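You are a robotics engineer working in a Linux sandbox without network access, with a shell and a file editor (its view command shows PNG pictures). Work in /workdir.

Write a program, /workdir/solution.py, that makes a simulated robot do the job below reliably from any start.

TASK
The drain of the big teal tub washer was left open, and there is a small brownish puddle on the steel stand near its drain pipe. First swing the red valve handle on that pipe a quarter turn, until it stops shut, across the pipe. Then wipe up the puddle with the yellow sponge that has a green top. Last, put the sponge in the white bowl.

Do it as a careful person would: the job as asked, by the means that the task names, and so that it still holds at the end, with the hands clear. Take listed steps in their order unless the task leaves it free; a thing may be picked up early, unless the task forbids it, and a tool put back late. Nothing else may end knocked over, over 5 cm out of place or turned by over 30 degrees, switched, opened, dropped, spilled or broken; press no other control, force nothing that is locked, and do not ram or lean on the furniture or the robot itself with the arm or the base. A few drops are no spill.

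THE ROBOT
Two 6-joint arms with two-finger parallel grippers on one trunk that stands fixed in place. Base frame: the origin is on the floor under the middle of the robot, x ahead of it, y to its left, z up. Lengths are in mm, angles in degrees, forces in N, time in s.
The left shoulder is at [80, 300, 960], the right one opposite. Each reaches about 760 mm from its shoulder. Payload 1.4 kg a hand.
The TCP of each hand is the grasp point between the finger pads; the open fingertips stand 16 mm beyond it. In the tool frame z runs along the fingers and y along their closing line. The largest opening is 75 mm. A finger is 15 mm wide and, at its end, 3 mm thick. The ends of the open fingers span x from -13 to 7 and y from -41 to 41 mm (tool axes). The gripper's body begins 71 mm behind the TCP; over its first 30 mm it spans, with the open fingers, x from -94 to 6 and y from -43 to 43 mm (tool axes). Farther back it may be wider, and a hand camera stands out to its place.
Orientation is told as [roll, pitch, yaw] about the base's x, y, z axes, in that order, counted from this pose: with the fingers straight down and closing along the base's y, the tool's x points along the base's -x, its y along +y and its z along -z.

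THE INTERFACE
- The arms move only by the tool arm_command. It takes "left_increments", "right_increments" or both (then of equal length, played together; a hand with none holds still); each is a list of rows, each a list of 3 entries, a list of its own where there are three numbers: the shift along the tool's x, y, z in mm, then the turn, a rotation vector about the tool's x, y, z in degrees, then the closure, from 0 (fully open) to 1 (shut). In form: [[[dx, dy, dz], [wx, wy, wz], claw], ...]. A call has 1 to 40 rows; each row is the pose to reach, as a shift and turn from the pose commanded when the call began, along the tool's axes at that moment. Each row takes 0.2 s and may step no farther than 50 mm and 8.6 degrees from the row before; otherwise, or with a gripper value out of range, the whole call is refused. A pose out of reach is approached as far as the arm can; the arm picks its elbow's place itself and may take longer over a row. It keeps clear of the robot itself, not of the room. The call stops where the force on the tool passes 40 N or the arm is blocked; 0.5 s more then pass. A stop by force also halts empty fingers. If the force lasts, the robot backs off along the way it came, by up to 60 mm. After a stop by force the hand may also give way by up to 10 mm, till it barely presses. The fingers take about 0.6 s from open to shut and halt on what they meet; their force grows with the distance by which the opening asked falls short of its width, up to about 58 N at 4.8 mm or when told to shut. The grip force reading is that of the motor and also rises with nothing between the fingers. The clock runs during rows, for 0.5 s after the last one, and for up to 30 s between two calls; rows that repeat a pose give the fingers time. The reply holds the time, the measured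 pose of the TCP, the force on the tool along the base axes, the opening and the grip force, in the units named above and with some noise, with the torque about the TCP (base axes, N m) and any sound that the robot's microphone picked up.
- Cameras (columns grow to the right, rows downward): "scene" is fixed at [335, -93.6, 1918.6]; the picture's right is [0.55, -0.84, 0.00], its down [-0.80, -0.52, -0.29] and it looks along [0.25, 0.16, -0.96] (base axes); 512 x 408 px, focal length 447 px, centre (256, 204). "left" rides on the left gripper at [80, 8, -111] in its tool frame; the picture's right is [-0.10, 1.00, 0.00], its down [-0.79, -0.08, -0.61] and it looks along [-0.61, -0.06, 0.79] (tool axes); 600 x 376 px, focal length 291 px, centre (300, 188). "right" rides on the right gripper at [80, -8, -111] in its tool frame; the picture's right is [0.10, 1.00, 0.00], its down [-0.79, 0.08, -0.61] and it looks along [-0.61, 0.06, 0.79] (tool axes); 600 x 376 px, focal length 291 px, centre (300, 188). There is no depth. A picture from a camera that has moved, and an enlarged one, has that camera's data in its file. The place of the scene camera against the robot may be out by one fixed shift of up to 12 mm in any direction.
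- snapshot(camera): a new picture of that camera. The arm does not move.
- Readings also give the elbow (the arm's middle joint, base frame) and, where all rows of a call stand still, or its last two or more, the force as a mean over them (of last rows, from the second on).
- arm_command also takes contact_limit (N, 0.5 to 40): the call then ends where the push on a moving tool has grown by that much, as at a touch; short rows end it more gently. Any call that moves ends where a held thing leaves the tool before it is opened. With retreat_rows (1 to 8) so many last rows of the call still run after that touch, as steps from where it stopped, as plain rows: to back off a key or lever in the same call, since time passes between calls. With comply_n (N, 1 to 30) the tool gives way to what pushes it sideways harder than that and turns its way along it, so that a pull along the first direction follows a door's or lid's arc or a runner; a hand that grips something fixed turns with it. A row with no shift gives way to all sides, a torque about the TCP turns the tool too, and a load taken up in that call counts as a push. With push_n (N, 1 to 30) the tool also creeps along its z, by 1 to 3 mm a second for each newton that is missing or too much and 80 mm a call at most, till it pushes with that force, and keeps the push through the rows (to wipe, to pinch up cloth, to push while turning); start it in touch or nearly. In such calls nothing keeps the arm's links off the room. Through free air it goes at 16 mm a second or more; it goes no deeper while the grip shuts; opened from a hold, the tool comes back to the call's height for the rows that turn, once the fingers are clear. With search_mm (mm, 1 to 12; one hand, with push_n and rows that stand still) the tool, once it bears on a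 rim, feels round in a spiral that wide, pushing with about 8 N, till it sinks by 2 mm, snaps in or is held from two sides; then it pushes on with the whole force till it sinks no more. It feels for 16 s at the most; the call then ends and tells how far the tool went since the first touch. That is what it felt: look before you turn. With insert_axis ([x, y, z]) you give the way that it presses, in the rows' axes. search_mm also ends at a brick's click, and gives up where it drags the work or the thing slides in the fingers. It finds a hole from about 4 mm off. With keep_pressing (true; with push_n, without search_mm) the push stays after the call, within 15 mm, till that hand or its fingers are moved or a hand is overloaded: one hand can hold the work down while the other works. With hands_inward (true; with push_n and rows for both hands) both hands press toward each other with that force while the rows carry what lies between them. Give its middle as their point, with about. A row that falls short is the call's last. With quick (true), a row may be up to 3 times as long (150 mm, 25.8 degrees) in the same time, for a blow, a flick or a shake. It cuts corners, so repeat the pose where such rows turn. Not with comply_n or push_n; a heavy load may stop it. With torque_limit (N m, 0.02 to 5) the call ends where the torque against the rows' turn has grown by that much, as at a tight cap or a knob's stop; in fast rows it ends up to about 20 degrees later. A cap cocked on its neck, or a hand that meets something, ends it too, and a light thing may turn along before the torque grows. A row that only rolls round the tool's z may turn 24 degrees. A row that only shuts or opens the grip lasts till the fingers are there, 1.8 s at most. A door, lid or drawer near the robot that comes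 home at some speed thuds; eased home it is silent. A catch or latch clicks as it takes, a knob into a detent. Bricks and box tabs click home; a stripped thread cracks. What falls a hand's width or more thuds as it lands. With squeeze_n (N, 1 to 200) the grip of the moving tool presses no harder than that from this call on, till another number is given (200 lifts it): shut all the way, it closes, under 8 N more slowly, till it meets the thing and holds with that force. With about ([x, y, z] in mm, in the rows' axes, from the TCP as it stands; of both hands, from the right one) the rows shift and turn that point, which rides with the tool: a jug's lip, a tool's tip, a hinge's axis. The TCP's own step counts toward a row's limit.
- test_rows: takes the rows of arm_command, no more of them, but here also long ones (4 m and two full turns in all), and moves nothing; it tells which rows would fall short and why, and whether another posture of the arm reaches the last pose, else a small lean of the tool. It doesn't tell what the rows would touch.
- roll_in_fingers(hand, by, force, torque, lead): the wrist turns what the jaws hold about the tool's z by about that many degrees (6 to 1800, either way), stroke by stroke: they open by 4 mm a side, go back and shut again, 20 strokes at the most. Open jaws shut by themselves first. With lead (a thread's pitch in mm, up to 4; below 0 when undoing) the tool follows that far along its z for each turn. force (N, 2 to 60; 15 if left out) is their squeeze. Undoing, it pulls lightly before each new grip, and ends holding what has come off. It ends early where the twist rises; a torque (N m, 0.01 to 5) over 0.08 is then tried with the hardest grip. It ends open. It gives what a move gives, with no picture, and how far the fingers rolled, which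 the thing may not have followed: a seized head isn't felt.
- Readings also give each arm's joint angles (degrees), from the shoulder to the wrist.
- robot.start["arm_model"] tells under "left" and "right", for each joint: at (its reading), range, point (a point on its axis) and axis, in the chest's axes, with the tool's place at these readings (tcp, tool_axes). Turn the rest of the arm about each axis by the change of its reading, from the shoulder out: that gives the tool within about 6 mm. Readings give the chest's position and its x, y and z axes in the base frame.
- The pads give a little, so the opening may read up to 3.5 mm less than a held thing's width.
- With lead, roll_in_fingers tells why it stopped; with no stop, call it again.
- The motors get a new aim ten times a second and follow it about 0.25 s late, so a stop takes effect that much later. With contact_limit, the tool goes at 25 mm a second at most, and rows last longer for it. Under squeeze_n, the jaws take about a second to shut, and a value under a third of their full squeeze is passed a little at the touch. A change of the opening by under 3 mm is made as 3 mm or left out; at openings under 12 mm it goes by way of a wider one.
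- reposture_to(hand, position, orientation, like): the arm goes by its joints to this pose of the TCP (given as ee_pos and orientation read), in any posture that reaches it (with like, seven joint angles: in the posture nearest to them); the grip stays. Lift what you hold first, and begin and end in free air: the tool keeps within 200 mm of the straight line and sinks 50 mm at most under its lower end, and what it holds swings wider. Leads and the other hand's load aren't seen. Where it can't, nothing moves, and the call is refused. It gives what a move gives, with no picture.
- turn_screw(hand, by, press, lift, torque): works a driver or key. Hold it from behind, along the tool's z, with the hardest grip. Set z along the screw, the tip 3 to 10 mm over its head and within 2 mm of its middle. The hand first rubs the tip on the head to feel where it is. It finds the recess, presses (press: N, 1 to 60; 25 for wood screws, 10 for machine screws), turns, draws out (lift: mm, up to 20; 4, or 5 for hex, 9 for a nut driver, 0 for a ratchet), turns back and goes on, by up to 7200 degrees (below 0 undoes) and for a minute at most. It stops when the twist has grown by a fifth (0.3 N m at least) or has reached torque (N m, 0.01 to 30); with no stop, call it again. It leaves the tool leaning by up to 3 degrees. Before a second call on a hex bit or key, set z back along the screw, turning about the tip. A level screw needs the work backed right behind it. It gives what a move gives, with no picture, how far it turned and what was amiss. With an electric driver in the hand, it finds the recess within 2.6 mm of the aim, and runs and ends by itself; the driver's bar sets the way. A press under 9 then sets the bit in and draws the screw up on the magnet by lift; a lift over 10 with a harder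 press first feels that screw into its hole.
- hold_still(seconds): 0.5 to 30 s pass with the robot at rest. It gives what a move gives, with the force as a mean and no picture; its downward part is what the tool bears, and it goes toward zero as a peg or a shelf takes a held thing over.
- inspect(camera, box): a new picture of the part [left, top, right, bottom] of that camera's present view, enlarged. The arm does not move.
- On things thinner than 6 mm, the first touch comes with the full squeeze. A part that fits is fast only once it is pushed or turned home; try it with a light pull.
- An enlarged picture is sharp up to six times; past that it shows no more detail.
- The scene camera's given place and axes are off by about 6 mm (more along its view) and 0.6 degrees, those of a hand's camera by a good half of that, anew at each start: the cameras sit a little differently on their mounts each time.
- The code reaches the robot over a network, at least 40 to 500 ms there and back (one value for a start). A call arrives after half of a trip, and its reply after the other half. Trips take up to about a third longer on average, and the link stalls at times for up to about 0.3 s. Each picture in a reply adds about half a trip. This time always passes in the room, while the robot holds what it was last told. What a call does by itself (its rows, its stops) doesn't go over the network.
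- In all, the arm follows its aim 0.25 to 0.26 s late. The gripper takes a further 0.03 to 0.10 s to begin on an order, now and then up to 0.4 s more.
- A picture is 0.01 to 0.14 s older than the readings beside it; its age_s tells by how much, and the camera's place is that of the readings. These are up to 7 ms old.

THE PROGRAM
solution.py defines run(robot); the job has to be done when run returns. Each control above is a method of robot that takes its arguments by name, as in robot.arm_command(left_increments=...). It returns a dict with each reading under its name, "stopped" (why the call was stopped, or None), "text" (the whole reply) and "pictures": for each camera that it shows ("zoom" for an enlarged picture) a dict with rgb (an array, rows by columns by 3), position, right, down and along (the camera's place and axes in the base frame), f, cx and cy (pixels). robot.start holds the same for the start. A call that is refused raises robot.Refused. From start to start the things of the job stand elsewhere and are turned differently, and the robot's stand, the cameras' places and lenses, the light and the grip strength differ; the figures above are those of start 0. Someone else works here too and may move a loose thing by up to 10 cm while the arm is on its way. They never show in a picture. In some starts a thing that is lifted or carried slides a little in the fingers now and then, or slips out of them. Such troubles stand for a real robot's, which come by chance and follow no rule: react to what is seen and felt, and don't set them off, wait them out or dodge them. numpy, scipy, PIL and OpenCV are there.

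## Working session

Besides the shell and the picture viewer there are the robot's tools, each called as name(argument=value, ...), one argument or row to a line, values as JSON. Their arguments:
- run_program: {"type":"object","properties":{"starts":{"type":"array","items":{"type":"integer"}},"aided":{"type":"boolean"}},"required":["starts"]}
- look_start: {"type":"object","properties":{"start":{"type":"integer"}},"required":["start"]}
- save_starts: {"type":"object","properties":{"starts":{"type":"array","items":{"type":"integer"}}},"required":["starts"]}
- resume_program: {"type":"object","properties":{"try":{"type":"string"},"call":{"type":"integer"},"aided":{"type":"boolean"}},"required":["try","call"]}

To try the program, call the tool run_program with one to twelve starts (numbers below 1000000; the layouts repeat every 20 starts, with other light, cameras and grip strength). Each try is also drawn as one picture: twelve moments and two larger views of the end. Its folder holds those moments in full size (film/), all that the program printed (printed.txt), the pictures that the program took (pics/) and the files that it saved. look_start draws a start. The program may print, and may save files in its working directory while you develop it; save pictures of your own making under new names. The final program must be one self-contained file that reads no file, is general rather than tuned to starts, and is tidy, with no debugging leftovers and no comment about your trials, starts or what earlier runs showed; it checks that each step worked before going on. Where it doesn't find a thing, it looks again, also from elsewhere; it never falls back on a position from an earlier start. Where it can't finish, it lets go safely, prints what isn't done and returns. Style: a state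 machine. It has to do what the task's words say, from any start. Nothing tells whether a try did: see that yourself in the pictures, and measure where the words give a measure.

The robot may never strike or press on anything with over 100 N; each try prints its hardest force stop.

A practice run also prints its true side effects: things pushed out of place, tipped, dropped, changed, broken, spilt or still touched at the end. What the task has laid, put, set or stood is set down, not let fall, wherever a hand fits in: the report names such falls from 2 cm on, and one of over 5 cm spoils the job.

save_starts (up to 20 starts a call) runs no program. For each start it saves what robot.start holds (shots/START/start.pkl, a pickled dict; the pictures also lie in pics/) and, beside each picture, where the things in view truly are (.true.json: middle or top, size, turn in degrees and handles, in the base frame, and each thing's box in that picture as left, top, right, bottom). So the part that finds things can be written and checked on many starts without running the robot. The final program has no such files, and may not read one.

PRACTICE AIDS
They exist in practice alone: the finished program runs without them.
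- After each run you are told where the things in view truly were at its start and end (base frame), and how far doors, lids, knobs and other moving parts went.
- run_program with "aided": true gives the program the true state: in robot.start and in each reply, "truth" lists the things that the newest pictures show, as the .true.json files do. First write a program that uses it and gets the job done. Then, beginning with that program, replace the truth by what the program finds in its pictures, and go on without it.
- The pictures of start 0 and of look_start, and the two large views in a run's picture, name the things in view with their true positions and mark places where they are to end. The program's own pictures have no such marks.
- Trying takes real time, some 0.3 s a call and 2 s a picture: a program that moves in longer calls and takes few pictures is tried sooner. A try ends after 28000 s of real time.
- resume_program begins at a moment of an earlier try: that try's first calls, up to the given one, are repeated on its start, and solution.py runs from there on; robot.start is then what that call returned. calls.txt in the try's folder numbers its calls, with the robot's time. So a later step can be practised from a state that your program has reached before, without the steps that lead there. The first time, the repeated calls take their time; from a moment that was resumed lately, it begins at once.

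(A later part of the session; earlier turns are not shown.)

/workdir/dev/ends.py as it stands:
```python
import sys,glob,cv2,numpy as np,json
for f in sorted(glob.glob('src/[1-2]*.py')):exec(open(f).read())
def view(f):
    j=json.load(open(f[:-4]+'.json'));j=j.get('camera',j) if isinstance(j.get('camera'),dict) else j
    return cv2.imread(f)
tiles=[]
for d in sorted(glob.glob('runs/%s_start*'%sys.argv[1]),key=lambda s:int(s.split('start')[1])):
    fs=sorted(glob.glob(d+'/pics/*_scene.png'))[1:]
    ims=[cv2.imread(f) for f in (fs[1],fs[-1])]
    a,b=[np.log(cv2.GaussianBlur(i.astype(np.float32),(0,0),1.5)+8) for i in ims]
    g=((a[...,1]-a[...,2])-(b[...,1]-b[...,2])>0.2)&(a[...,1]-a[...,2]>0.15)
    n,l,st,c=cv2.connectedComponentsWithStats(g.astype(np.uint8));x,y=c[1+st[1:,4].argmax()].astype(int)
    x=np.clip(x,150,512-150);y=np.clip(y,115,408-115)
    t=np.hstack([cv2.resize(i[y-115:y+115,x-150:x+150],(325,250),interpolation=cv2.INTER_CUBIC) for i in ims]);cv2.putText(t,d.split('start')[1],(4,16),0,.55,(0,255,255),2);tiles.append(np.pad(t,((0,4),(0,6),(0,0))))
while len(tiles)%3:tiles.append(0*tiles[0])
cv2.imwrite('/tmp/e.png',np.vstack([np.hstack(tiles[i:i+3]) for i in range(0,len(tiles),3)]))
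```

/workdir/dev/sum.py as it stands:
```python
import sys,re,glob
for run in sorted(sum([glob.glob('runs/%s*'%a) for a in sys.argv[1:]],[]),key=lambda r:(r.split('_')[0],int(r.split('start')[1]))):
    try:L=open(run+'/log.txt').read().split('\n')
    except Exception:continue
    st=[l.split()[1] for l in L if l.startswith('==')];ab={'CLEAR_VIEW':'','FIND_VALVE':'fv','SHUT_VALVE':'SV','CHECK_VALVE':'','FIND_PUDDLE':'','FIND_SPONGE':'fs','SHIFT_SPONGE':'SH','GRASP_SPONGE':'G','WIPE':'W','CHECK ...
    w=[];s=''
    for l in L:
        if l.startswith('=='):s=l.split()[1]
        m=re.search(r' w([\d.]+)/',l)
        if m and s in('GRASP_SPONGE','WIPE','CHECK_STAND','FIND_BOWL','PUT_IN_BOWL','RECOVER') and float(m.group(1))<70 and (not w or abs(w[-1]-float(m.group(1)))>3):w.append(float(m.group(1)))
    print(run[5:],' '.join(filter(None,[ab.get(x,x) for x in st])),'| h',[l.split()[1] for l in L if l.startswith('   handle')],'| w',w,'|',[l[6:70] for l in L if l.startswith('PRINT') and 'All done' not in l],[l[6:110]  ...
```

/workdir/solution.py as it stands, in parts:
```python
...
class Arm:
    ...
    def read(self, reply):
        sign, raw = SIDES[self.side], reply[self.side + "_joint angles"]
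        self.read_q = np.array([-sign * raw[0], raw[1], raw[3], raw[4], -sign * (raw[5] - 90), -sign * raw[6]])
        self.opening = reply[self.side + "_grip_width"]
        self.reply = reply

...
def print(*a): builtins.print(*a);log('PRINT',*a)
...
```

```bash
cd /workdir; python dev/sum.py 049; for d in runs/049_*; do echo $d; awk '/== PUT_IN_BOWL/{p=1} /== CHECK_BOWL/{p=0} p' $d/log.txt | grep -E 'settled|corrected|asked' | grep -v 'None asked' | sed 's/(0\.\(..\), array.*/s.\1/' | cut -c1-130; done; echo; sed -n '/== FIND_BOWL/,$p' runs/049_start12004/log.txt | grep -v 'pic ' | cut -c1-150 | head -60
```

```text
049_start11010 fv SV fs G W P cb | h ['-90.8'] | w [36.2, 0.0] | [] []
049_start12001 fv SV fs G W P cb | h ['-89.9'] | w [31.7, 0.2] | [] ['right stopped in row 3 (right hand): the arm was blocked (hand on something outside); the commanded pose']
049_start12002 fv SV fs G W P cb | h ['-91.3'] | w [35.5, 0.2] | [] []
049_start12003 fv SV fs G W P cb | h ['-88.1'] | w [35.5, 0.0] | [] []
049_start12004 fv SV SV fs SH fs G W P cb | h ['-82.4', '-92.2'] | w [36.0, 0.0] | [] ['right stopped in row 3 (right hand): the arm was blocked (hand on something outside); the commanded pose']
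049_start12005 fv SV fs SH fs G W P cb | h ['-90.5'] | w [37.4, 0.5] | [] []
049_start12008 fv SV fs G W P cb | h ['-90.5'] | w [28.6, 0.0] | [] []
049_start12015 fv SV fs G W P cb | h ['-91.0'] | w [36.3, 0.0] | [] []
049_start12017 fv SV fs G W P cb | h ['-90.4'] | w [37.1, 0.0] | [] []
049_start12018 fv SV fs G W P cb | h ['-90.3'] | w [37.1, 0.0] | [] []
runs/049_start11010
   settled [661.4 402.5 955.8] miss [-1.3 -0.3 -6.9] sp [643.0, 404.0, 947.0] bowl [655.0, 406.0, 890.0]
   bowl 30 [674.  404.3 917.3] asked [662.4 402.7 917.3] s.71
   bowl 31 [662.  401.1 917.3] asked [662.4 402.7 917.3] s.73
   bowl 30 [674.  404.3 917.3] asked [662.4 402.7 917.3] s.71
   corrected 4.7 [667.  403.8 861.2]
   settled [666.8 403.6 910.2] miss [-0.5 -0.3  7.8] sp [651.0, 404.0, 906.0] bowl [655.0, 406.0, 890.0]
runs/049_start12001
   settled [ 769.4 -261.3  984.5] miss [-0.4  1.9  3.4] sp [796.0, -259.0, 974.0] bowl [797.0, -261.0, 890.0]
   bowl 28 [ 802.3 -260.7  920.4] asked [ 794.3 -261.9  920.4] s.49
   bowl 29 [ 794.7 -262.3  920.4] asked [ 794.3 -261.9  920.4] s.76
   bowl 28 [ 802.3 -260.7  920.4] asked [ 794.3 -261.9  920.4] s.49
   corrected 0.6 [ 794.8 -261.6  864.3]
   settled [ 768.1 -261.6  914.1] miss [-1.7  1.7 -7.6] sp [794.0, -259.0, 904.0] bowl [797.0, -261.0, 890.0]
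runs/049_start12002
   settled [670.6 449.3 958.4] miss [-0.3  1.5 -0.8] sp [675.0, 439.0, 952.0] bowl [672.0, 446.0, 890.0]
   bowl 30 [667.7 455.1 916. ] asked [670.9 447.9 916. ] s.73
   bowl 31 [671.3 447.1 916. ] asked [670.9 447.9 916. ] s.72
   bowl 30 [667.7 455.1 916. ] asked [670.9 447.9 916. ] s.73
   corrected 5.5 [668.7 452.9 860.1]
   settled [668.4 455.2 895. ] miss [-0.1  2.3 -8.2] sp [674.0, 446.0, 892.0] bowl [672.0, 446.0, 890.0]
runs/049_start12003
   settled [754.8 210.8 983.7] miss [0.4 1.6 0.3] sp [790.0, 205.0, 982.0] bowl [810.0, 204.0, 890.0]
   bowl 30 [801.1 206.3 919. ] asked [801.1 205.1 919. ] s.83
   bowl 31 [800.7 203.9 919. ] asked [801.1 205.1 919. ] s.59
   bowl 30 [801.1 206.3 919. ] asked [801.1 205.1 919. ] s.83
   corrected 0.8 [801.1 205.9 863. ]
   settled [767.3 210.  918.2] miss [-1.   0.7 -2.4] sp [803.0, 204.0, 917.0] bowl [810.0, 204.0, 890.0]
runs/049_start12004
   settled [768.6 356.5 974.5] miss [ 0.1  2.1 -4.4] sp [778.0, 361.0, 971.0] bowl [790.0, 362.0, 890.0]
   bowl 41 [835.  369.6 918.2] asked [800.6 356.8 918.2] s.43
   bowl 42 [801.  356.4 918.2] asked [800.6 356.8 918.2] s.79
   bowl 41 [835.  369.6 918.2] asked [800.6 356.8 918.2] s.43
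   corrected 0.0 [800.6 356.8 862.2]
   settled [767.4 356.4 917.1] miss [-0.9  2.1 -3.7] sp [780.0, 362.0, 913.0] bowl [790.0, 362.0, 890.0]
runs/049_start12005
   settled [628.9 189.7 978.5] miss [ 1.  -0.1 -1.9] sp [637.0, 185.0, 972.0] bowl [635.0, 188.0, 890.0]
   bowl 39 [633.1 191.6 916.8] asked [633.1 188.8 916.8] s.85
   bowl 40 [632.7 189.2 916.8] asked [633.1 188.8 916.8] s.86
   bowl 39 [633.1 191.6 916.8] asked [633.1 188.8 916.8] s.85
   corrected 2.1 [633.2 190.9 860.7]
   settled [628.1 189.7 901.4] miss [ 0.2 -0.1  0.7] sp [635.0, 186.0, 897.0] bowl [636.0, 188.0, 890.0]
runs/049_start12008
   settled [646.9 386.6 971.4] miss [ 1.3 -0.4 -0.6] sp [639.0, 389.0, 956.0] bowl [641.0, 391.0, 890.0]
   bowl 30 [643.7 389.2 917.3] asked [644.1 386.8 917.3] s.77
   bowl 31 [643.7 386.4 917.3] asked [644.1 386.8 917.3] s.77
   bowl 30 [643.7 389.2 917.3] asked [644.1 386.8 917.3] s.77
   corrected 1.8 [643.7 388.5 861.3]
   settled [646.7 389.  913.3] miss [ 1.2  2.1 13.1] sp [640.0, 391.0, 898.0] bowl [641.0, 391.0, 890.0]
runs/049_start12015
   settled [732.1 366.7 970.5] miss [ 1.5 -0.7  1.4] sp [738.0, 349.0, 963.0] bowl [730.0, 355.0, 890.0]
   bowl 30 [726.9 373.8 918.9] asked [731.3 367.4 918.9] s.81
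   bowl 31 [731.7 365.8 918.9] asked [731.3 367.4 918.9] s.84
   bowl 30 [726.9 373.8 918.9] asked [731.3 367.4 918.9] s.81
   corrected 4.6 [729.8 371.6 863. ]
   settled [728.4 368.5 907.5] miss [-0.8 -3.1 -4.6] sp [734.0, 356.0, 899.0] bowl [730.0, 355.0, 890.0]
runs/049_start12017
   settled [596.1 248.8 981. ] miss [-0.4  0.4 -5.4] sp [618.0, 241.0, 969.0] bowl [622.0, 243.0, 890.0]
   bowl 30 [617.6 250.1 916.1] asked [616.4 246.5 916.1] s.74
   bowl 31 [616.8 246.9 916.1] asked [616.4 246.5 916.1] s.83
   bowl 30 [617.6 250.1 916.1] asked [616.4 246.5 916.1] s.74
   corrected 3.0 [617.1 249.4 860.2]
   settled [597.3 252.3 909.8] miss [-0.1  1.1  3.2] sp [623.0, 245.0, 901.0] bowl [622.0, 243.0, 890.0]
runs/049_start12018
   settled [516.7 333.  969.5] miss [-0.7  0.5 -0.5] sp [516.0, 333.0, 969.0] bowl [516.0, 334.0, 890.0]
   bowl 30 [514.5 334.  915.4] asked [516.1 332.4 915.4] s.78
   bowl 31 [515.7 332.  915.4] asked [516.1 332.4 915.4] s.81
   bowl 30 [514.5 334.  915.4] asked [516.1 332.4 915.4] s.78
   corrected 1.6 [515.3 333.8 859.4]
   settled [517.8 333.7 897.7] miss [0.4 1.2 1.3] sp [518.0, 334.0, 898.0] bowl [516.0, 334.0, 890.0]

== FIND_BOWL t 204.1
   l t206 [677.8 221.7 962.2] h-9 t54 miss [0.1 0.4 0.9] F [ 0.  0. -3.] w33.0/9 sp [695. 221. 955.] -7 top 974.0
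   l t208 [677.8 221.7 962.2] h-9 t54 miss [0.1 0.4 0.9] F [-0.  0. -3.] w33.0/10 sp [695. 221. 955.] -7 top 974.0
   bowl 40 [800.6 356.8 918.2] asked [801.  355.2 918.2] (0.83, array([195.8, 194.9, 194.4], dtype=float32), np.float32(180.57584), np.float64(1.0))
== PUT_IN_BOWL t 207.9
   plan_release 2.1s 
   l t215 [769.3 356.6 979.3] h5 t67 miss [1.  2.2 0.4] F [11.  0.  1.] w33.0/9 sp [779. 361. 975.] 2 top 999.0
   settled [768.6 356.5 974.5] miss [ 0.1  2.1 -4.4] sp [778.0, 361.0, 971.0] bowl [790.0, 362.0, 890.0]
   load 41 True
   bowl 41 [835.  369.6 918.2] asked [800.6 356.8 918.2] (0.43, array([185.8, 180.1, 175.5], dtype=float32), np.float32(79.745544), np.float64(1.0))
   bowl 42 [801.  356.4 918.2] asked [800.6 356.8 918.2] (0.79, array([169.8, 168.5, 167.9], dtype=float32), np.float32(162.74577), np.float64(0.35))
   bowl 41 [835.  369.6 918.2] asked [800.6 356.8 918.2] (0.43, array([185.8, 180.1, 175.5], dtype=float32), np.float32(79.745544), np.float64(1.0))
   corrected 0.0 [800.6 356.8 862.2]
   l t219 [767.4 356.4 917.1] h5 t63 miss [-0.9  2.1 -3.8] F [ 1. -0.  1.] w33.0/9 sp [780. 362. 913.] 1 top 934.0
   settled [767.4 356.4 917.1] miss [-0.9  2.1 -3.7] sp [780.0, 362.0, 913.0] bowl [790.0, 362.0, 890.0]
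   l t222 [768.  357.5 917.6] h5 t63 miss [-0.3  3.1 -3.3] F [-4. -0.  1.] w74.9/0 sp [779. 364. 895.] 2 top 911.0
   l t225 [757.1 355.4 973.9] h5 t63 miss [-0.2 -1.2 -4.2] F [ 2.  0. -2.] w74.9/0 sp [779. 364. 895.] 2 top 911.0
   l t230 [756.7 355.1 995.3] h5 t65 miss [-0.6 -1.5 17.2] F [5. 1. 2.] w0.0/0 sp [779. 364. 895.] 2 top 911.0
   l t232 [756.3 355.1 992.1] h5 t65 miss [-1.  -1.6 14. ] F [8. 1. 1.] w74.6/0 sp [779. 364. 895.] 2 top 911.0
== CHECK_BOWL t 232.2
   l t236 [ 305.5  414.6 1020.7] h25 t44 miss [-4.9 -2.2 -5.2] F [-1. -2. -4.] w74.6/0 sp [779. 364. 895.] 2 top 911.0
   bowl 44 [790.2 359.6 918.2] asked [789.  355.2 918.2] (0.79, array([136.7, 135.4, 130.4], dtype=float32), np.float32(172.15543), np.float64(1.0))
PRINT All done.
```

```bash
cd /workdir && cat src/[1-6]*.py | grep -v '# DEV' > solution.py && python -c "import ast;ast.parse(open('solution.py').read());print('ok')" && awk 'length>120' solution.py | wc -l; grep -nE 'DEV|[^.]log\(|open\(|truth|imwrite|\.save|pickle' solution.py; python -m pyflakes solution.py 2>&1 | head; cp solution.py final_v5.py; diff final_v4.py final_v5.py | grep -c '^[<>]'
```

```text
ok
0
python3.13: No module named pyflakes
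43
```

run_program(
  starts=[13010,13111,13212,13313,13414,13515,13616,13717,13818,13919],
  aided=false,
)

```text
start 13010: the program ran to its end; ended at 156 s after 107 calls; force stops 0; side effects: none; picture: runs/050_start13010/film.png
truly, at the start (base frame, mm): washer drain valve middle [623.0, -130.0, 919.0], turned to 90.0 degrees (shut 0.0, open 90.0); sponge middle [648.0, 167.0, 878.0]; enamel bowl middle [655.0, 406.0, 890.0], turned -29.0 degrees; steel beaker middle [540.0, 550.0, 912.0], turned -180.0 degrees; blue flannel middle [583.0, -622.0, 865.0], its own corners [[483.0, -518.0, 865.0], [477.0, -715.0, 865.0], [676.0, -722.0, 865.0], [681.0, -525.0, 865.0]], 100% lying open; steriliser door middle [784.0, 295.0, 987.0], turned to 0.0 degrees (shut 0.0, open 105.0); steel beaker middle [540.0, 680.0, 912.0], turned -90.0 degrees; washing tablet middle [780.0, 100.0, 869.0], turned -90.0 degrees
truly, at the end (base frame, mm): washer drain valve middle [610.0, -143.0, 919.0], turned to -0.0 degrees (shut 0.0, open 90.0); sponge middle [653.0, 408.0, 894.0]; enamel bowl middle [655.0, 406.0, 890.0], turned -29.0 degrees; steel beaker middle [540.0, 550.0, 912.0], turned -180.0 degrees; steel beaker middle [540.0, 680.0, 912.0], turned -90.0 degrees; blue flannel middle [583.0, -622.0, 865.0], its own corners [[483.0, -518.0, 865.0], [477.0, -715.0, 865.0], [676.0, -722.0, 865.0], [681.0, -525.0, 865.0]], 100% lying open
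truly, parts that move: washer drain valve turns from 0 (shut) to 90 (open) degrees: 90 at the start, -0 to 90 on the way, -0 at the end; steriliser door turns from 0 (shut) to 105 (open) degrees: 0 at the start, 0 to 0 on the way, 0 at the end; washer lid turns from 0 (shut) to 92 (open) degrees: -0 at the start, -0 to -0 on the way, -0 at the end; washer crank turns from 0 (shut) to 360 (open) degrees: 0 at the start, 0 to 0 on the way, 0 at the end; steriliser key slides from 0 (shut) to 3 (open) mm: -0 at the start, -0 to -0 on the way, -0 at the end; backflush valve turns from 0 (shut) to 90 (open) degrees: -0 at the start, -0 to -0 on the way, -0 at the end; filter pump slides from 0 (shut) to 60 (open) mm: -0 at the start, -0 to -0 on the way, -0 at the end
All done.

start 13111: the program ran to its end; ended at 190 s after 128 calls; force stops 0; side effects: none; picture: runs/050_start13111/film.png
truly, at the start (base frame, mm): washer drain valve middle [673.0, -130.0, 919.0], turned to 90.0 degrees (shut 0.0, open 90.0); sponge middle [711.0, 119.0, 878.0]; enamel bowl middle [646.0, 357.0, 890.0], turned 104.0 degrees; steel beaker middle [590.0, 550.0, 912.0], turned -180.0 degrees; blue flannel middle [633.0, -622.0, 865.0], its own corners [[533.0, -518.0, 865.0], [527.0, -715.0, 865.0], [726.0, -722.0, 865.0], [731.0, -525.0, 865.0]], 100% lying open; steriliser door middle [834.0, 295.0, 987.0], turned to 0.0 degrees (shut 0.0, open 105.0)
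truly, at the end (base frame, mm): washer drain valve middle [660.0, -143.0, 919.0], turned to -0.0 degrees (shut 0.0, open 90.0); sponge middle [644.0, 357.0, 894.0]; enamel bowl middle [646.0, 357.0, 890.0], turned 104.0 degrees; steel beaker middle [590.0, 550.0, 912.0], turned -180.0 degrees; blue flannel middle [633.0, -622.0, 865.0], its own corners [[533.0, -518.0, 865.0], [527.0, -715.0, 865.0], [726.0, -722.0, 865.0], [731.0, -525.0, 865.0]], 100% lying open
truly, parts that move: washer drain valve turns from 0 (shut) to 90 (open) degrees: 90 at the start, -0 to 90 on the way, -0 at the end; steriliser door turns from 0 (shut) to 105 (open) degrees: 0 at the start, 0 to 0 on the way, 0 at the end; washer lid turns from 0 (shut) to 92 (open) degrees: -0 at the start, -0 to -0 on the way, -0 at the end; washer crank turns from 0 (shut) to 360 (open) degrees: 0 at the start, 0 to 0 on the way, 0 at the end; steriliser key slides from 0 (shut) to 3 (open) mm: -0 at the start, -0 to -0 on the way, -0 at the end; backflush valve turns from 0 (shut) to 90 (open) degrees: -0 at the start, -0 to -0 on the way, -0 at the end; filter pump slides from 0 (shut) to 60 (open) mm: -0 at the start, -0 to -0 on the way, -0 at the end
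All done.

start 13212: the program ran to its end; ended at 155 s after 102 calls; force stops 0; side effects: none; picture: runs/050_start13212/film.png
truly, at the start (base frame, mm): washer drain valve middle [532.0, 349.0, 919.0], turned to 90.0 degrees (shut 0.0, open 90.0); sponge middle [330.0, 522.0, 878.0]; enamel bowl middle [203.0, 641.0, 890.0], turned -174.0 degrees; steel beaker middle [-7.0, 771.0, 912.0], turned -135.0 degrees; steriliser door middle [346.0, 763.0, 987.0], turned to 0.0 degrees (shut 0.0, open 105.0); washing tablet middle [481.0, 622.0, 869.0], turned -45.0 degrees; steriliser key middle [424.0, 764.0, 1134.0], slid to -0.0 (shut 0.0, open 3.0); washing tablet middle [523.0, 665.0, 869.0], turned -45.0 degrees
truly, at the end (base frame, mm): washer drain valve middle [532.0, 330.0, 919.0], turned to -0.0 degrees (shut 0.0, open 90.0); sponge middle [203.0, 639.0, 895.0]; enamel bowl middle [204.0, 643.0, 890.0], turned -174.0 degrees
truly, parts that move: washer drain valve turns from 0 (shut) to 90 (open) degrees: 90 at the start, -0 to 90 on the way, -0 at the end; steriliser door turns from 0 (shut) to 105 (open) degrees: 0 at the start, 0 to 0 on the way, 0 at the end; steriliser key slides from 0 (shut) to 3 (open) mm: -0 at the start, -0 to -0 on the way, -0 at the end; washer lid turns from 0 (shut) to 92 (open) degrees: -0 at the start, -0 to -0 on the way, -0 at the end; washer crank turns from 0 (shut) to 360 (open) degrees: 0 at the start, 0 to 0 on the way, 0 at the end; backflush valve turns from 0 (shut) to 90 (open) degrees: -0 at the start, -0 to -0 on the way, -0 at the end; filter pump slides from 0 (shut) to 60 (open) mm: -0 at the start, -0 to -0 on the way, -0 at the end
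All done.

start 13313: the program ran to its end; ended at 163 s after 106 calls; force stops 0; side effects: none; picture: runs/050_start13313/film.png
truly, at the start (base frame, mm): washer drain valve middle [673.0, -180.0, 919.0], turned to 90.0 degrees (shut 0.0, open 90.0); sponge middle [539.0, 128.0, 878.0]; enamel bowl middle [723.0, 270.0, 890.0], turned -35.0 degrees; steel beaker middle [590.0, 500.0, 912.0], turned -180.0 degrees; blue flannel middle [633.0, -672.0, 865.0], its own corners [[533.0, -568.0, 865.0], [527.0, -765.0, 865.0], [726.0, -772.0, 865.0], [731.0, -575.0, 865.0]], 100% lying open
truly, at the end (base frame, mm): washer drain valve middle [660.0, -193.0, 919.0], turned to -0.0 degrees (shut 0.0, open 90.0); sponge middle [722.0, 269.0, 894.0]; enamel bowl middle [723.0, 270.0, 890.0], turned -36.0 degrees; steel beaker middle [590.0, 500.0, 912.0], turned -180.0 degrees; blue flannel middle [633.0, -672.0, 865.0], its own corners [[533.0, -568.0, 865.0], [527.0, -765.0, 865.0], [726.0, -772.0, 865.0], [731.0, -575.0, 865.0]], 100% lying open
truly, parts that move: washer drain valve turns from 0 (shut) to 90 (open) degrees: 90 at the start, -0 to 90 on the way, -0 at the end; steriliser door turns from 0 (shut) to 105 (open) degrees: 0 at the start, 0 to 0 on the way, 0 at the end; washer lid turns from 0 (shut) to 92 (open) degrees: -0 at the start, -0 to -0 on the way, -0 at the end; washer crank turns from 0 (shut) to 360 (open) degrees: 0 at the start, 0 to 0 on the way, 0 at the end; steriliser key slides from 0 (shut) to 3 (open) mm: -0 at the start, -0 to -0 on the way, -0 at the end; backflush valve turns from 0 (shut) to 90 (open) degrees: -0 at the start, -0 to -0 on the way, -0 at the end; filter pump slides from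 0 (shut) to 60 (open) mm: -0 at the start, -0 to -0 on the way, -0 at the end
All done.

start 13414: the program ran to its end; ended at 213 s after 126 calls; force stops 0; side effects: none; picture: runs/050_start13414/film.png
truly, at the start (base frame, mm): washer drain valve middle [673.0, -230.0, 919.0], turned to 90.0 degrees (shut 0.0, open 90.0); sponge middle [625.0, 97.0, 878.0]; enamel bowl middle [660.0, 270.0, 890.0], turned -156.0 degrees; steel beaker middle [590.0, 450.0, 912.0], turned -180.0 degrees; steel beaker middle [590.0, 580.0, 912.0], turned -90.0 degrees
truly, at the end (base frame, mm): washer drain valve middle [660.0, -243.0, 919.0], turned to -0.0 degrees (shut 0.0, open 90.0); sponge middle [659.0, 269.0, 895.0]; enamel bowl middle [663.0, 270.0, 890.0], turned -155.0 degrees; steel beaker middle [590.0, 450.0, 912.0], turned -180.0 degrees; steel beaker middle [590.0, 580.0, 912.0], turned -90.0 degrees
truly, parts that move: washer drain valve turns from 0 (shut) to 90 (open) degrees: 90 at the start, -0 to 90 on the way, -0 at the end; steriliser door turns from 0 (shut) to 105 (open) degrees: 0 at the start, 0 to 0 on the way, 0 at the end; washer lid turns from 0 (shut) to 92 (open) degrees: -0 at the start, -0 to -0 on the way, -0 at the end; steriliser key slides from 0 (shut) to 3 (open) mm: -0 at the start, -0 to -0 on the way, -0 at the end; backflush valve turns from 0 (shut) to 90 (open) degrees: -0 at the start, -0 to -0 on the way, -0 at the end; filter pump slides from 0 (shut) to 60 (open) mm: -0 at the start, -0 to -0 on the way, -0 at the end
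All done.

start 13515: the program ran to its end; ended at 208 s after 106 calls; force stops 0; side effects: none; picture: runs/050_start13515/film.png
truly, at the start (base frame, mm): washer drain valve middle [673.0, -80.0, 919.0], turned to 90.0 degrees (shut 0.0, open 90.0); sponge middle [564.0, 238.0, 878.0]; enamel bowl middle [730.0, 355.0, 890.0], turned -145.0 degrees; blue flannel middle [633.0, -572.0, 865.0], its own corners [[533.0, -468.0, 865.0], [527.0, -665.0, 865.0], [726.0, -672.0, 865.0], [731.0, -475.0, 865.0]], 100% lying open
truly, at the end (base frame, mm): washer drain valve middle [660.0, -93.0, 919.0], turned to -0.0 degrees (shut 0.0, open 90.0); sponge middle [733.0, 355.0, 895.0]; enamel bowl middle [730.0, 355.0, 890.0], turned -145.0 degrees; blue flannel middle [633.0, -572.0, 865.0], its own corners [[533.0, -468.0, 865.0], [527.0, -665.0, 865.0], [726.0, -672.0, 865.0], [731.0, -475.0, 865.0]], 100% lying open
truly, parts that move: washer drain valve turns from 0 (shut) to 90 (open) degrees: 90 at the start, -0 to 90 on the way, -0 at the end; steriliser door turns from 0 (shut) to 105 (open) degrees: 0 at the start, 0 to 0 on the way, 0 at the end; washer lid turns from 0 (shut) to 92 (open) degrees: -0 at the start, -0 to -0 on the way, -0 at the end; washer crank turns from 0 (shut) to 360 (open) degrees: 0 at the start, 0 to 0 on the way, 0 at the end; steriliser key slides from 0 (shut) to 3 (open) mm: -0 at the start, -0 to -0 on the way, -0 at the end; backflush valve turns from 0 (shut) to 90 (open) degrees: -0 at the start, -0 to -0 on the way, -0 at the end; filter pump slides from 0 (shut) to 60 (open) mm: -0 at the start, -0 to -0 on the way, -0 at the end
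All done.

start 13616: the program ran to its end; ended at 162 s after 105 calls; force stops 0; side effects: none; picture: runs/050_start13616/film.png
truly, at the start (base frame, mm): washer drain valve middle [623.0, -130.0, 919.0], turned to 90.0 degrees (shut 0.0, open 90.0); sponge middle [527.0, 245.0, 878.0]; enamel bowl middle [646.0, 396.0, 890.0], turned 104.0 degrees; steel beaker middle [540.0, 550.0, 912.0], turned -180.0 degrees; blue flannel middle [583.0, -622.0, 865.0], its own corners [[483.0, -518.0, 865.0], [477.0, -715.0, 865.0], [676.0, -722.0, 865.0], [681.0, -525.0, 865.0]], 100% lying open; steriliser door middle [784.0, 295.0, 987.0], turned to 0.0 degrees (shut 0.0, open 105.0); steel beaker middle [540.0, 680.0, 912.0], turned -90.0 degrees; washing tablet middle [780.0, 100.0, 869.0], turned -90.0 degrees
truly, at the end (base frame, mm): washer drain valve middle [610.0, -143.0, 919.0], turned to -0.0 degrees (shut 0.0, open 90.0); sponge middle [643.0, 396.0, 894.0]; enamel bowl middle [647.0, 396.0, 890.0], turned 103.0 degrees; steel beaker middle [540.0, 550.0, 912.0], turned -180.0 degrees; steel beaker middle [540.0, 680.0, 912.0], turned -90.0 degrees; blue flannel middle [583.0, -622.0, 865.0], its own corners [[483.0, -518.0, 865.0], [477.0, -715.0, 865.0], [676.0, -722.0, 865.0], [681.0, -525.0, 865.0]], 100% lying open
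truly, parts that move: washer drain valve turns from 0 (shut) to 90 (open) degrees: 90 at the start, -0 to 90 on the way, -0 at the end; steriliser door turns from 0 (shut) to 105 (open) degrees: 0 at the start, 0 to 0 on the way, 0 at the end; washer lid turns from 0 (shut) to 92 (open) degrees: -0 at the start, -0 to -0 on the way, -0 at the end; washer crank turns from 0 (shut) to 360 (open) degrees: 0 at the start, 0 to 0 on the way, 0 at the end; steriliser key slides from 0 (shut) to 3 (open) mm: -0 at the start, -0 to -0 on the way, -0 at the end; backflush valve turns from 0 (shut) to 90 (open) degrees: -0 at the start, -0 to -0 on the way, -0 at the end; filter pump slides from 0 (shut) to 60 (open) mm: -0 at the start, -0 to -0 on the way, -0 at the end
All done.

start 13717: the program ran to its end; ended at 169 s after 105 calls; force stops 0; side effects: none; picture: runs/050_start13717/film.png
truly, at the start (base frame, mm): washer drain valve middle [723.0, -180.0, 919.0], turned to 90.0 degrees (shut 0.0, open 90.0); sponge middle [730.0, 104.0, 878.0]; enamel bowl middle [622.0, 243.0, 890.0], turned 161.0 degrees; steel beaker middle [640.0, 500.0, 912.0], turned -180.0 degrees
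truly, at the end (base frame, mm): washer drain valve middle [710.0, -193.0, 919.0], turned to -0.0 degrees (shut 0.0, open 90.0); sponge middle [619.0, 244.0, 895.0]; enamel bowl middle [622.0, 243.0, 890.0], turned 161.0 degrees; steel beaker middle [640.0, 500.0, 912.0], turned -180.0 degrees
truly, parts that move: washer drain valve turns from 0 (shut) to 90 (open) degrees: 90 at the start, -0 to 90 on the way, -0 at the end; washer lid turns from 0 (shut) to 92 (open) degrees: -0 at the start, -0 to -0 on the way, -0 at the end; washer crank turns from 0 (shut) to 360 (open) degrees: 0 at the start, 0 to 0 on the way, 0 at the end; steriliser door turns from 0 (shut) to 105 (open) degrees: 0 at the start, 0 to 0 on the way, 0 at the end
All done.

start 13818: the program ran to its end; ended at 185 s after 104 calls; force stops 0; side effects: none; picture: runs/050_start13818/film.png
truly, at the start (base frame, mm): washer drain valve middle [623.0, -130.0, 919.0], turned to 90.0 degrees (shut 0.0, open 90.0); sponge middle [698.0, 227.0, 878.0]; enamel bowl middle [516.0, 334.0, 890.0], turned 157.0 degrees; steel beaker middle [540.0, 550.0, 912.0], turned -180.0 degrees; blue flannel middle [583.0, -622.0, 865.0], its own corners [[483.0, -518.0, 865.0], [477.0, -715.0, 865.0], [676.0, -722.0, 865.0], [681.0, -525.0, 865.0]], 100% lying open
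truly, at the end (base frame, mm): washer drain valve middle [610.0, -143.0, 919.0], turned to -0.0 degrees (shut 0.0, open 90.0); sponge middle [514.0, 334.0, 895.0]; enamel bowl middle [518.0, 334.0, 890.0], turned 157.0 degrees; steel beaker middle [540.0, 550.0, 912.0], turned -180.0 degrees; blue flannel middle [583.0, -622.0, 865.0], its own corners [[483.0, -518.0, 865.0], [477.0, -715.0, 865.0], [676.0, -722.0, 865.0], [681.0, -525.0, 865.0]], 100% lying open
truly, parts that move: washer drain valve turns from 0 (shut) to 90 (open) degrees: 90 at the start, -0 to 90 on the way, -0 at the end; washer lid turns from 0 (shut) to 92 (open) degrees: -0 at the start, -0 to -0 on the way, -0 at the end; washer crank turns from 0 (shut) to 360 (open) degrees: 0 at the start, 0 to 0 on the way, 0 at the end; steriliser door turns from 0 (shut) to 105 (open) degrees: 0 at the start, 0 to 0 on the way, 0 at the end; backflush valve turns from 0 (shut) to 90 (open) degrees: -0 at the start, -0 to -0 on the way, -0 at the end; filter pump slides from 0 (shut) to 60 (open) mm: -0 at the start, -0 to -0 on the way, -0 at the end
All done.

start 13919: the program ran to its end; ended at 170 s after 105 calls; force stops 0; side effects: none; picture: runs/050_start13919/film.png
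truly, at the start (base frame, mm): washer drain valve middle [623.0, -280.0, 919.0], turned to 90.0 degrees (shut 0.0, open 90.0); sponge middle [576.0, 66.0, 878.0]; enamel bowl middle [697.0, 221.0, 890.0], turned 174.0 degrees; steel beaker middle [540.0, 400.0, 912.0], turned -180.0 degrees; steel beaker middle [540.0, 530.0, 912.0], turned -90.0 degrees; steriliser door middle [784.0, 145.0, 987.0], turned to 0.0 degrees (shut 0.0, open 105.0)
truly, at the end (base frame, mm): washer drain valve middle [610.0, -293.0, 919.0], turned to -0.0 degrees (shut 0.0, open 90.0); sponge middle [695.0, 220.0, 895.0]; enamel bowl middle [698.0, 221.0, 890.0], turned 175.0 degrees; steel beaker middle [540.0, 400.0, 912.0], turned -180.0 degrees; steel beaker middle [540.0, 530.0, 912.0], turned -90.0 degrees
truly, parts that move: washer drain valve turns from 0 (shut) to 90 (open) degrees: 90 at the start, -0 to 90 on the way, -0 at the end; steriliser door turns from 0 (shut) to 105 (open) degrees: 0 at the start, 0 to 0 on the way, 0 at the end; washer lid turns from 0 (shut) to 92 (open) degrees: -0 at the start, -0 to -0 on the way, -0 at the end; washer crank turns from 0 (shut) to 360 (open) degrees: 0 at the start, 0 to 0 on the way, 0 at the end; steriliser key slides from 0 (shut) to 3 (open) mm: -0 at the start, -0 to -0 on the way, -0 at the end; backflush valve turns from 0 (shut) to 90 (open) degrees: -0 at the start, -0 to -0 on the way, -0 at the end
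All done.
```

```bash
cd /workdir && cmp solution.py final_v5.py && echo same && python dev/ends.py 050
```

```text
same
```

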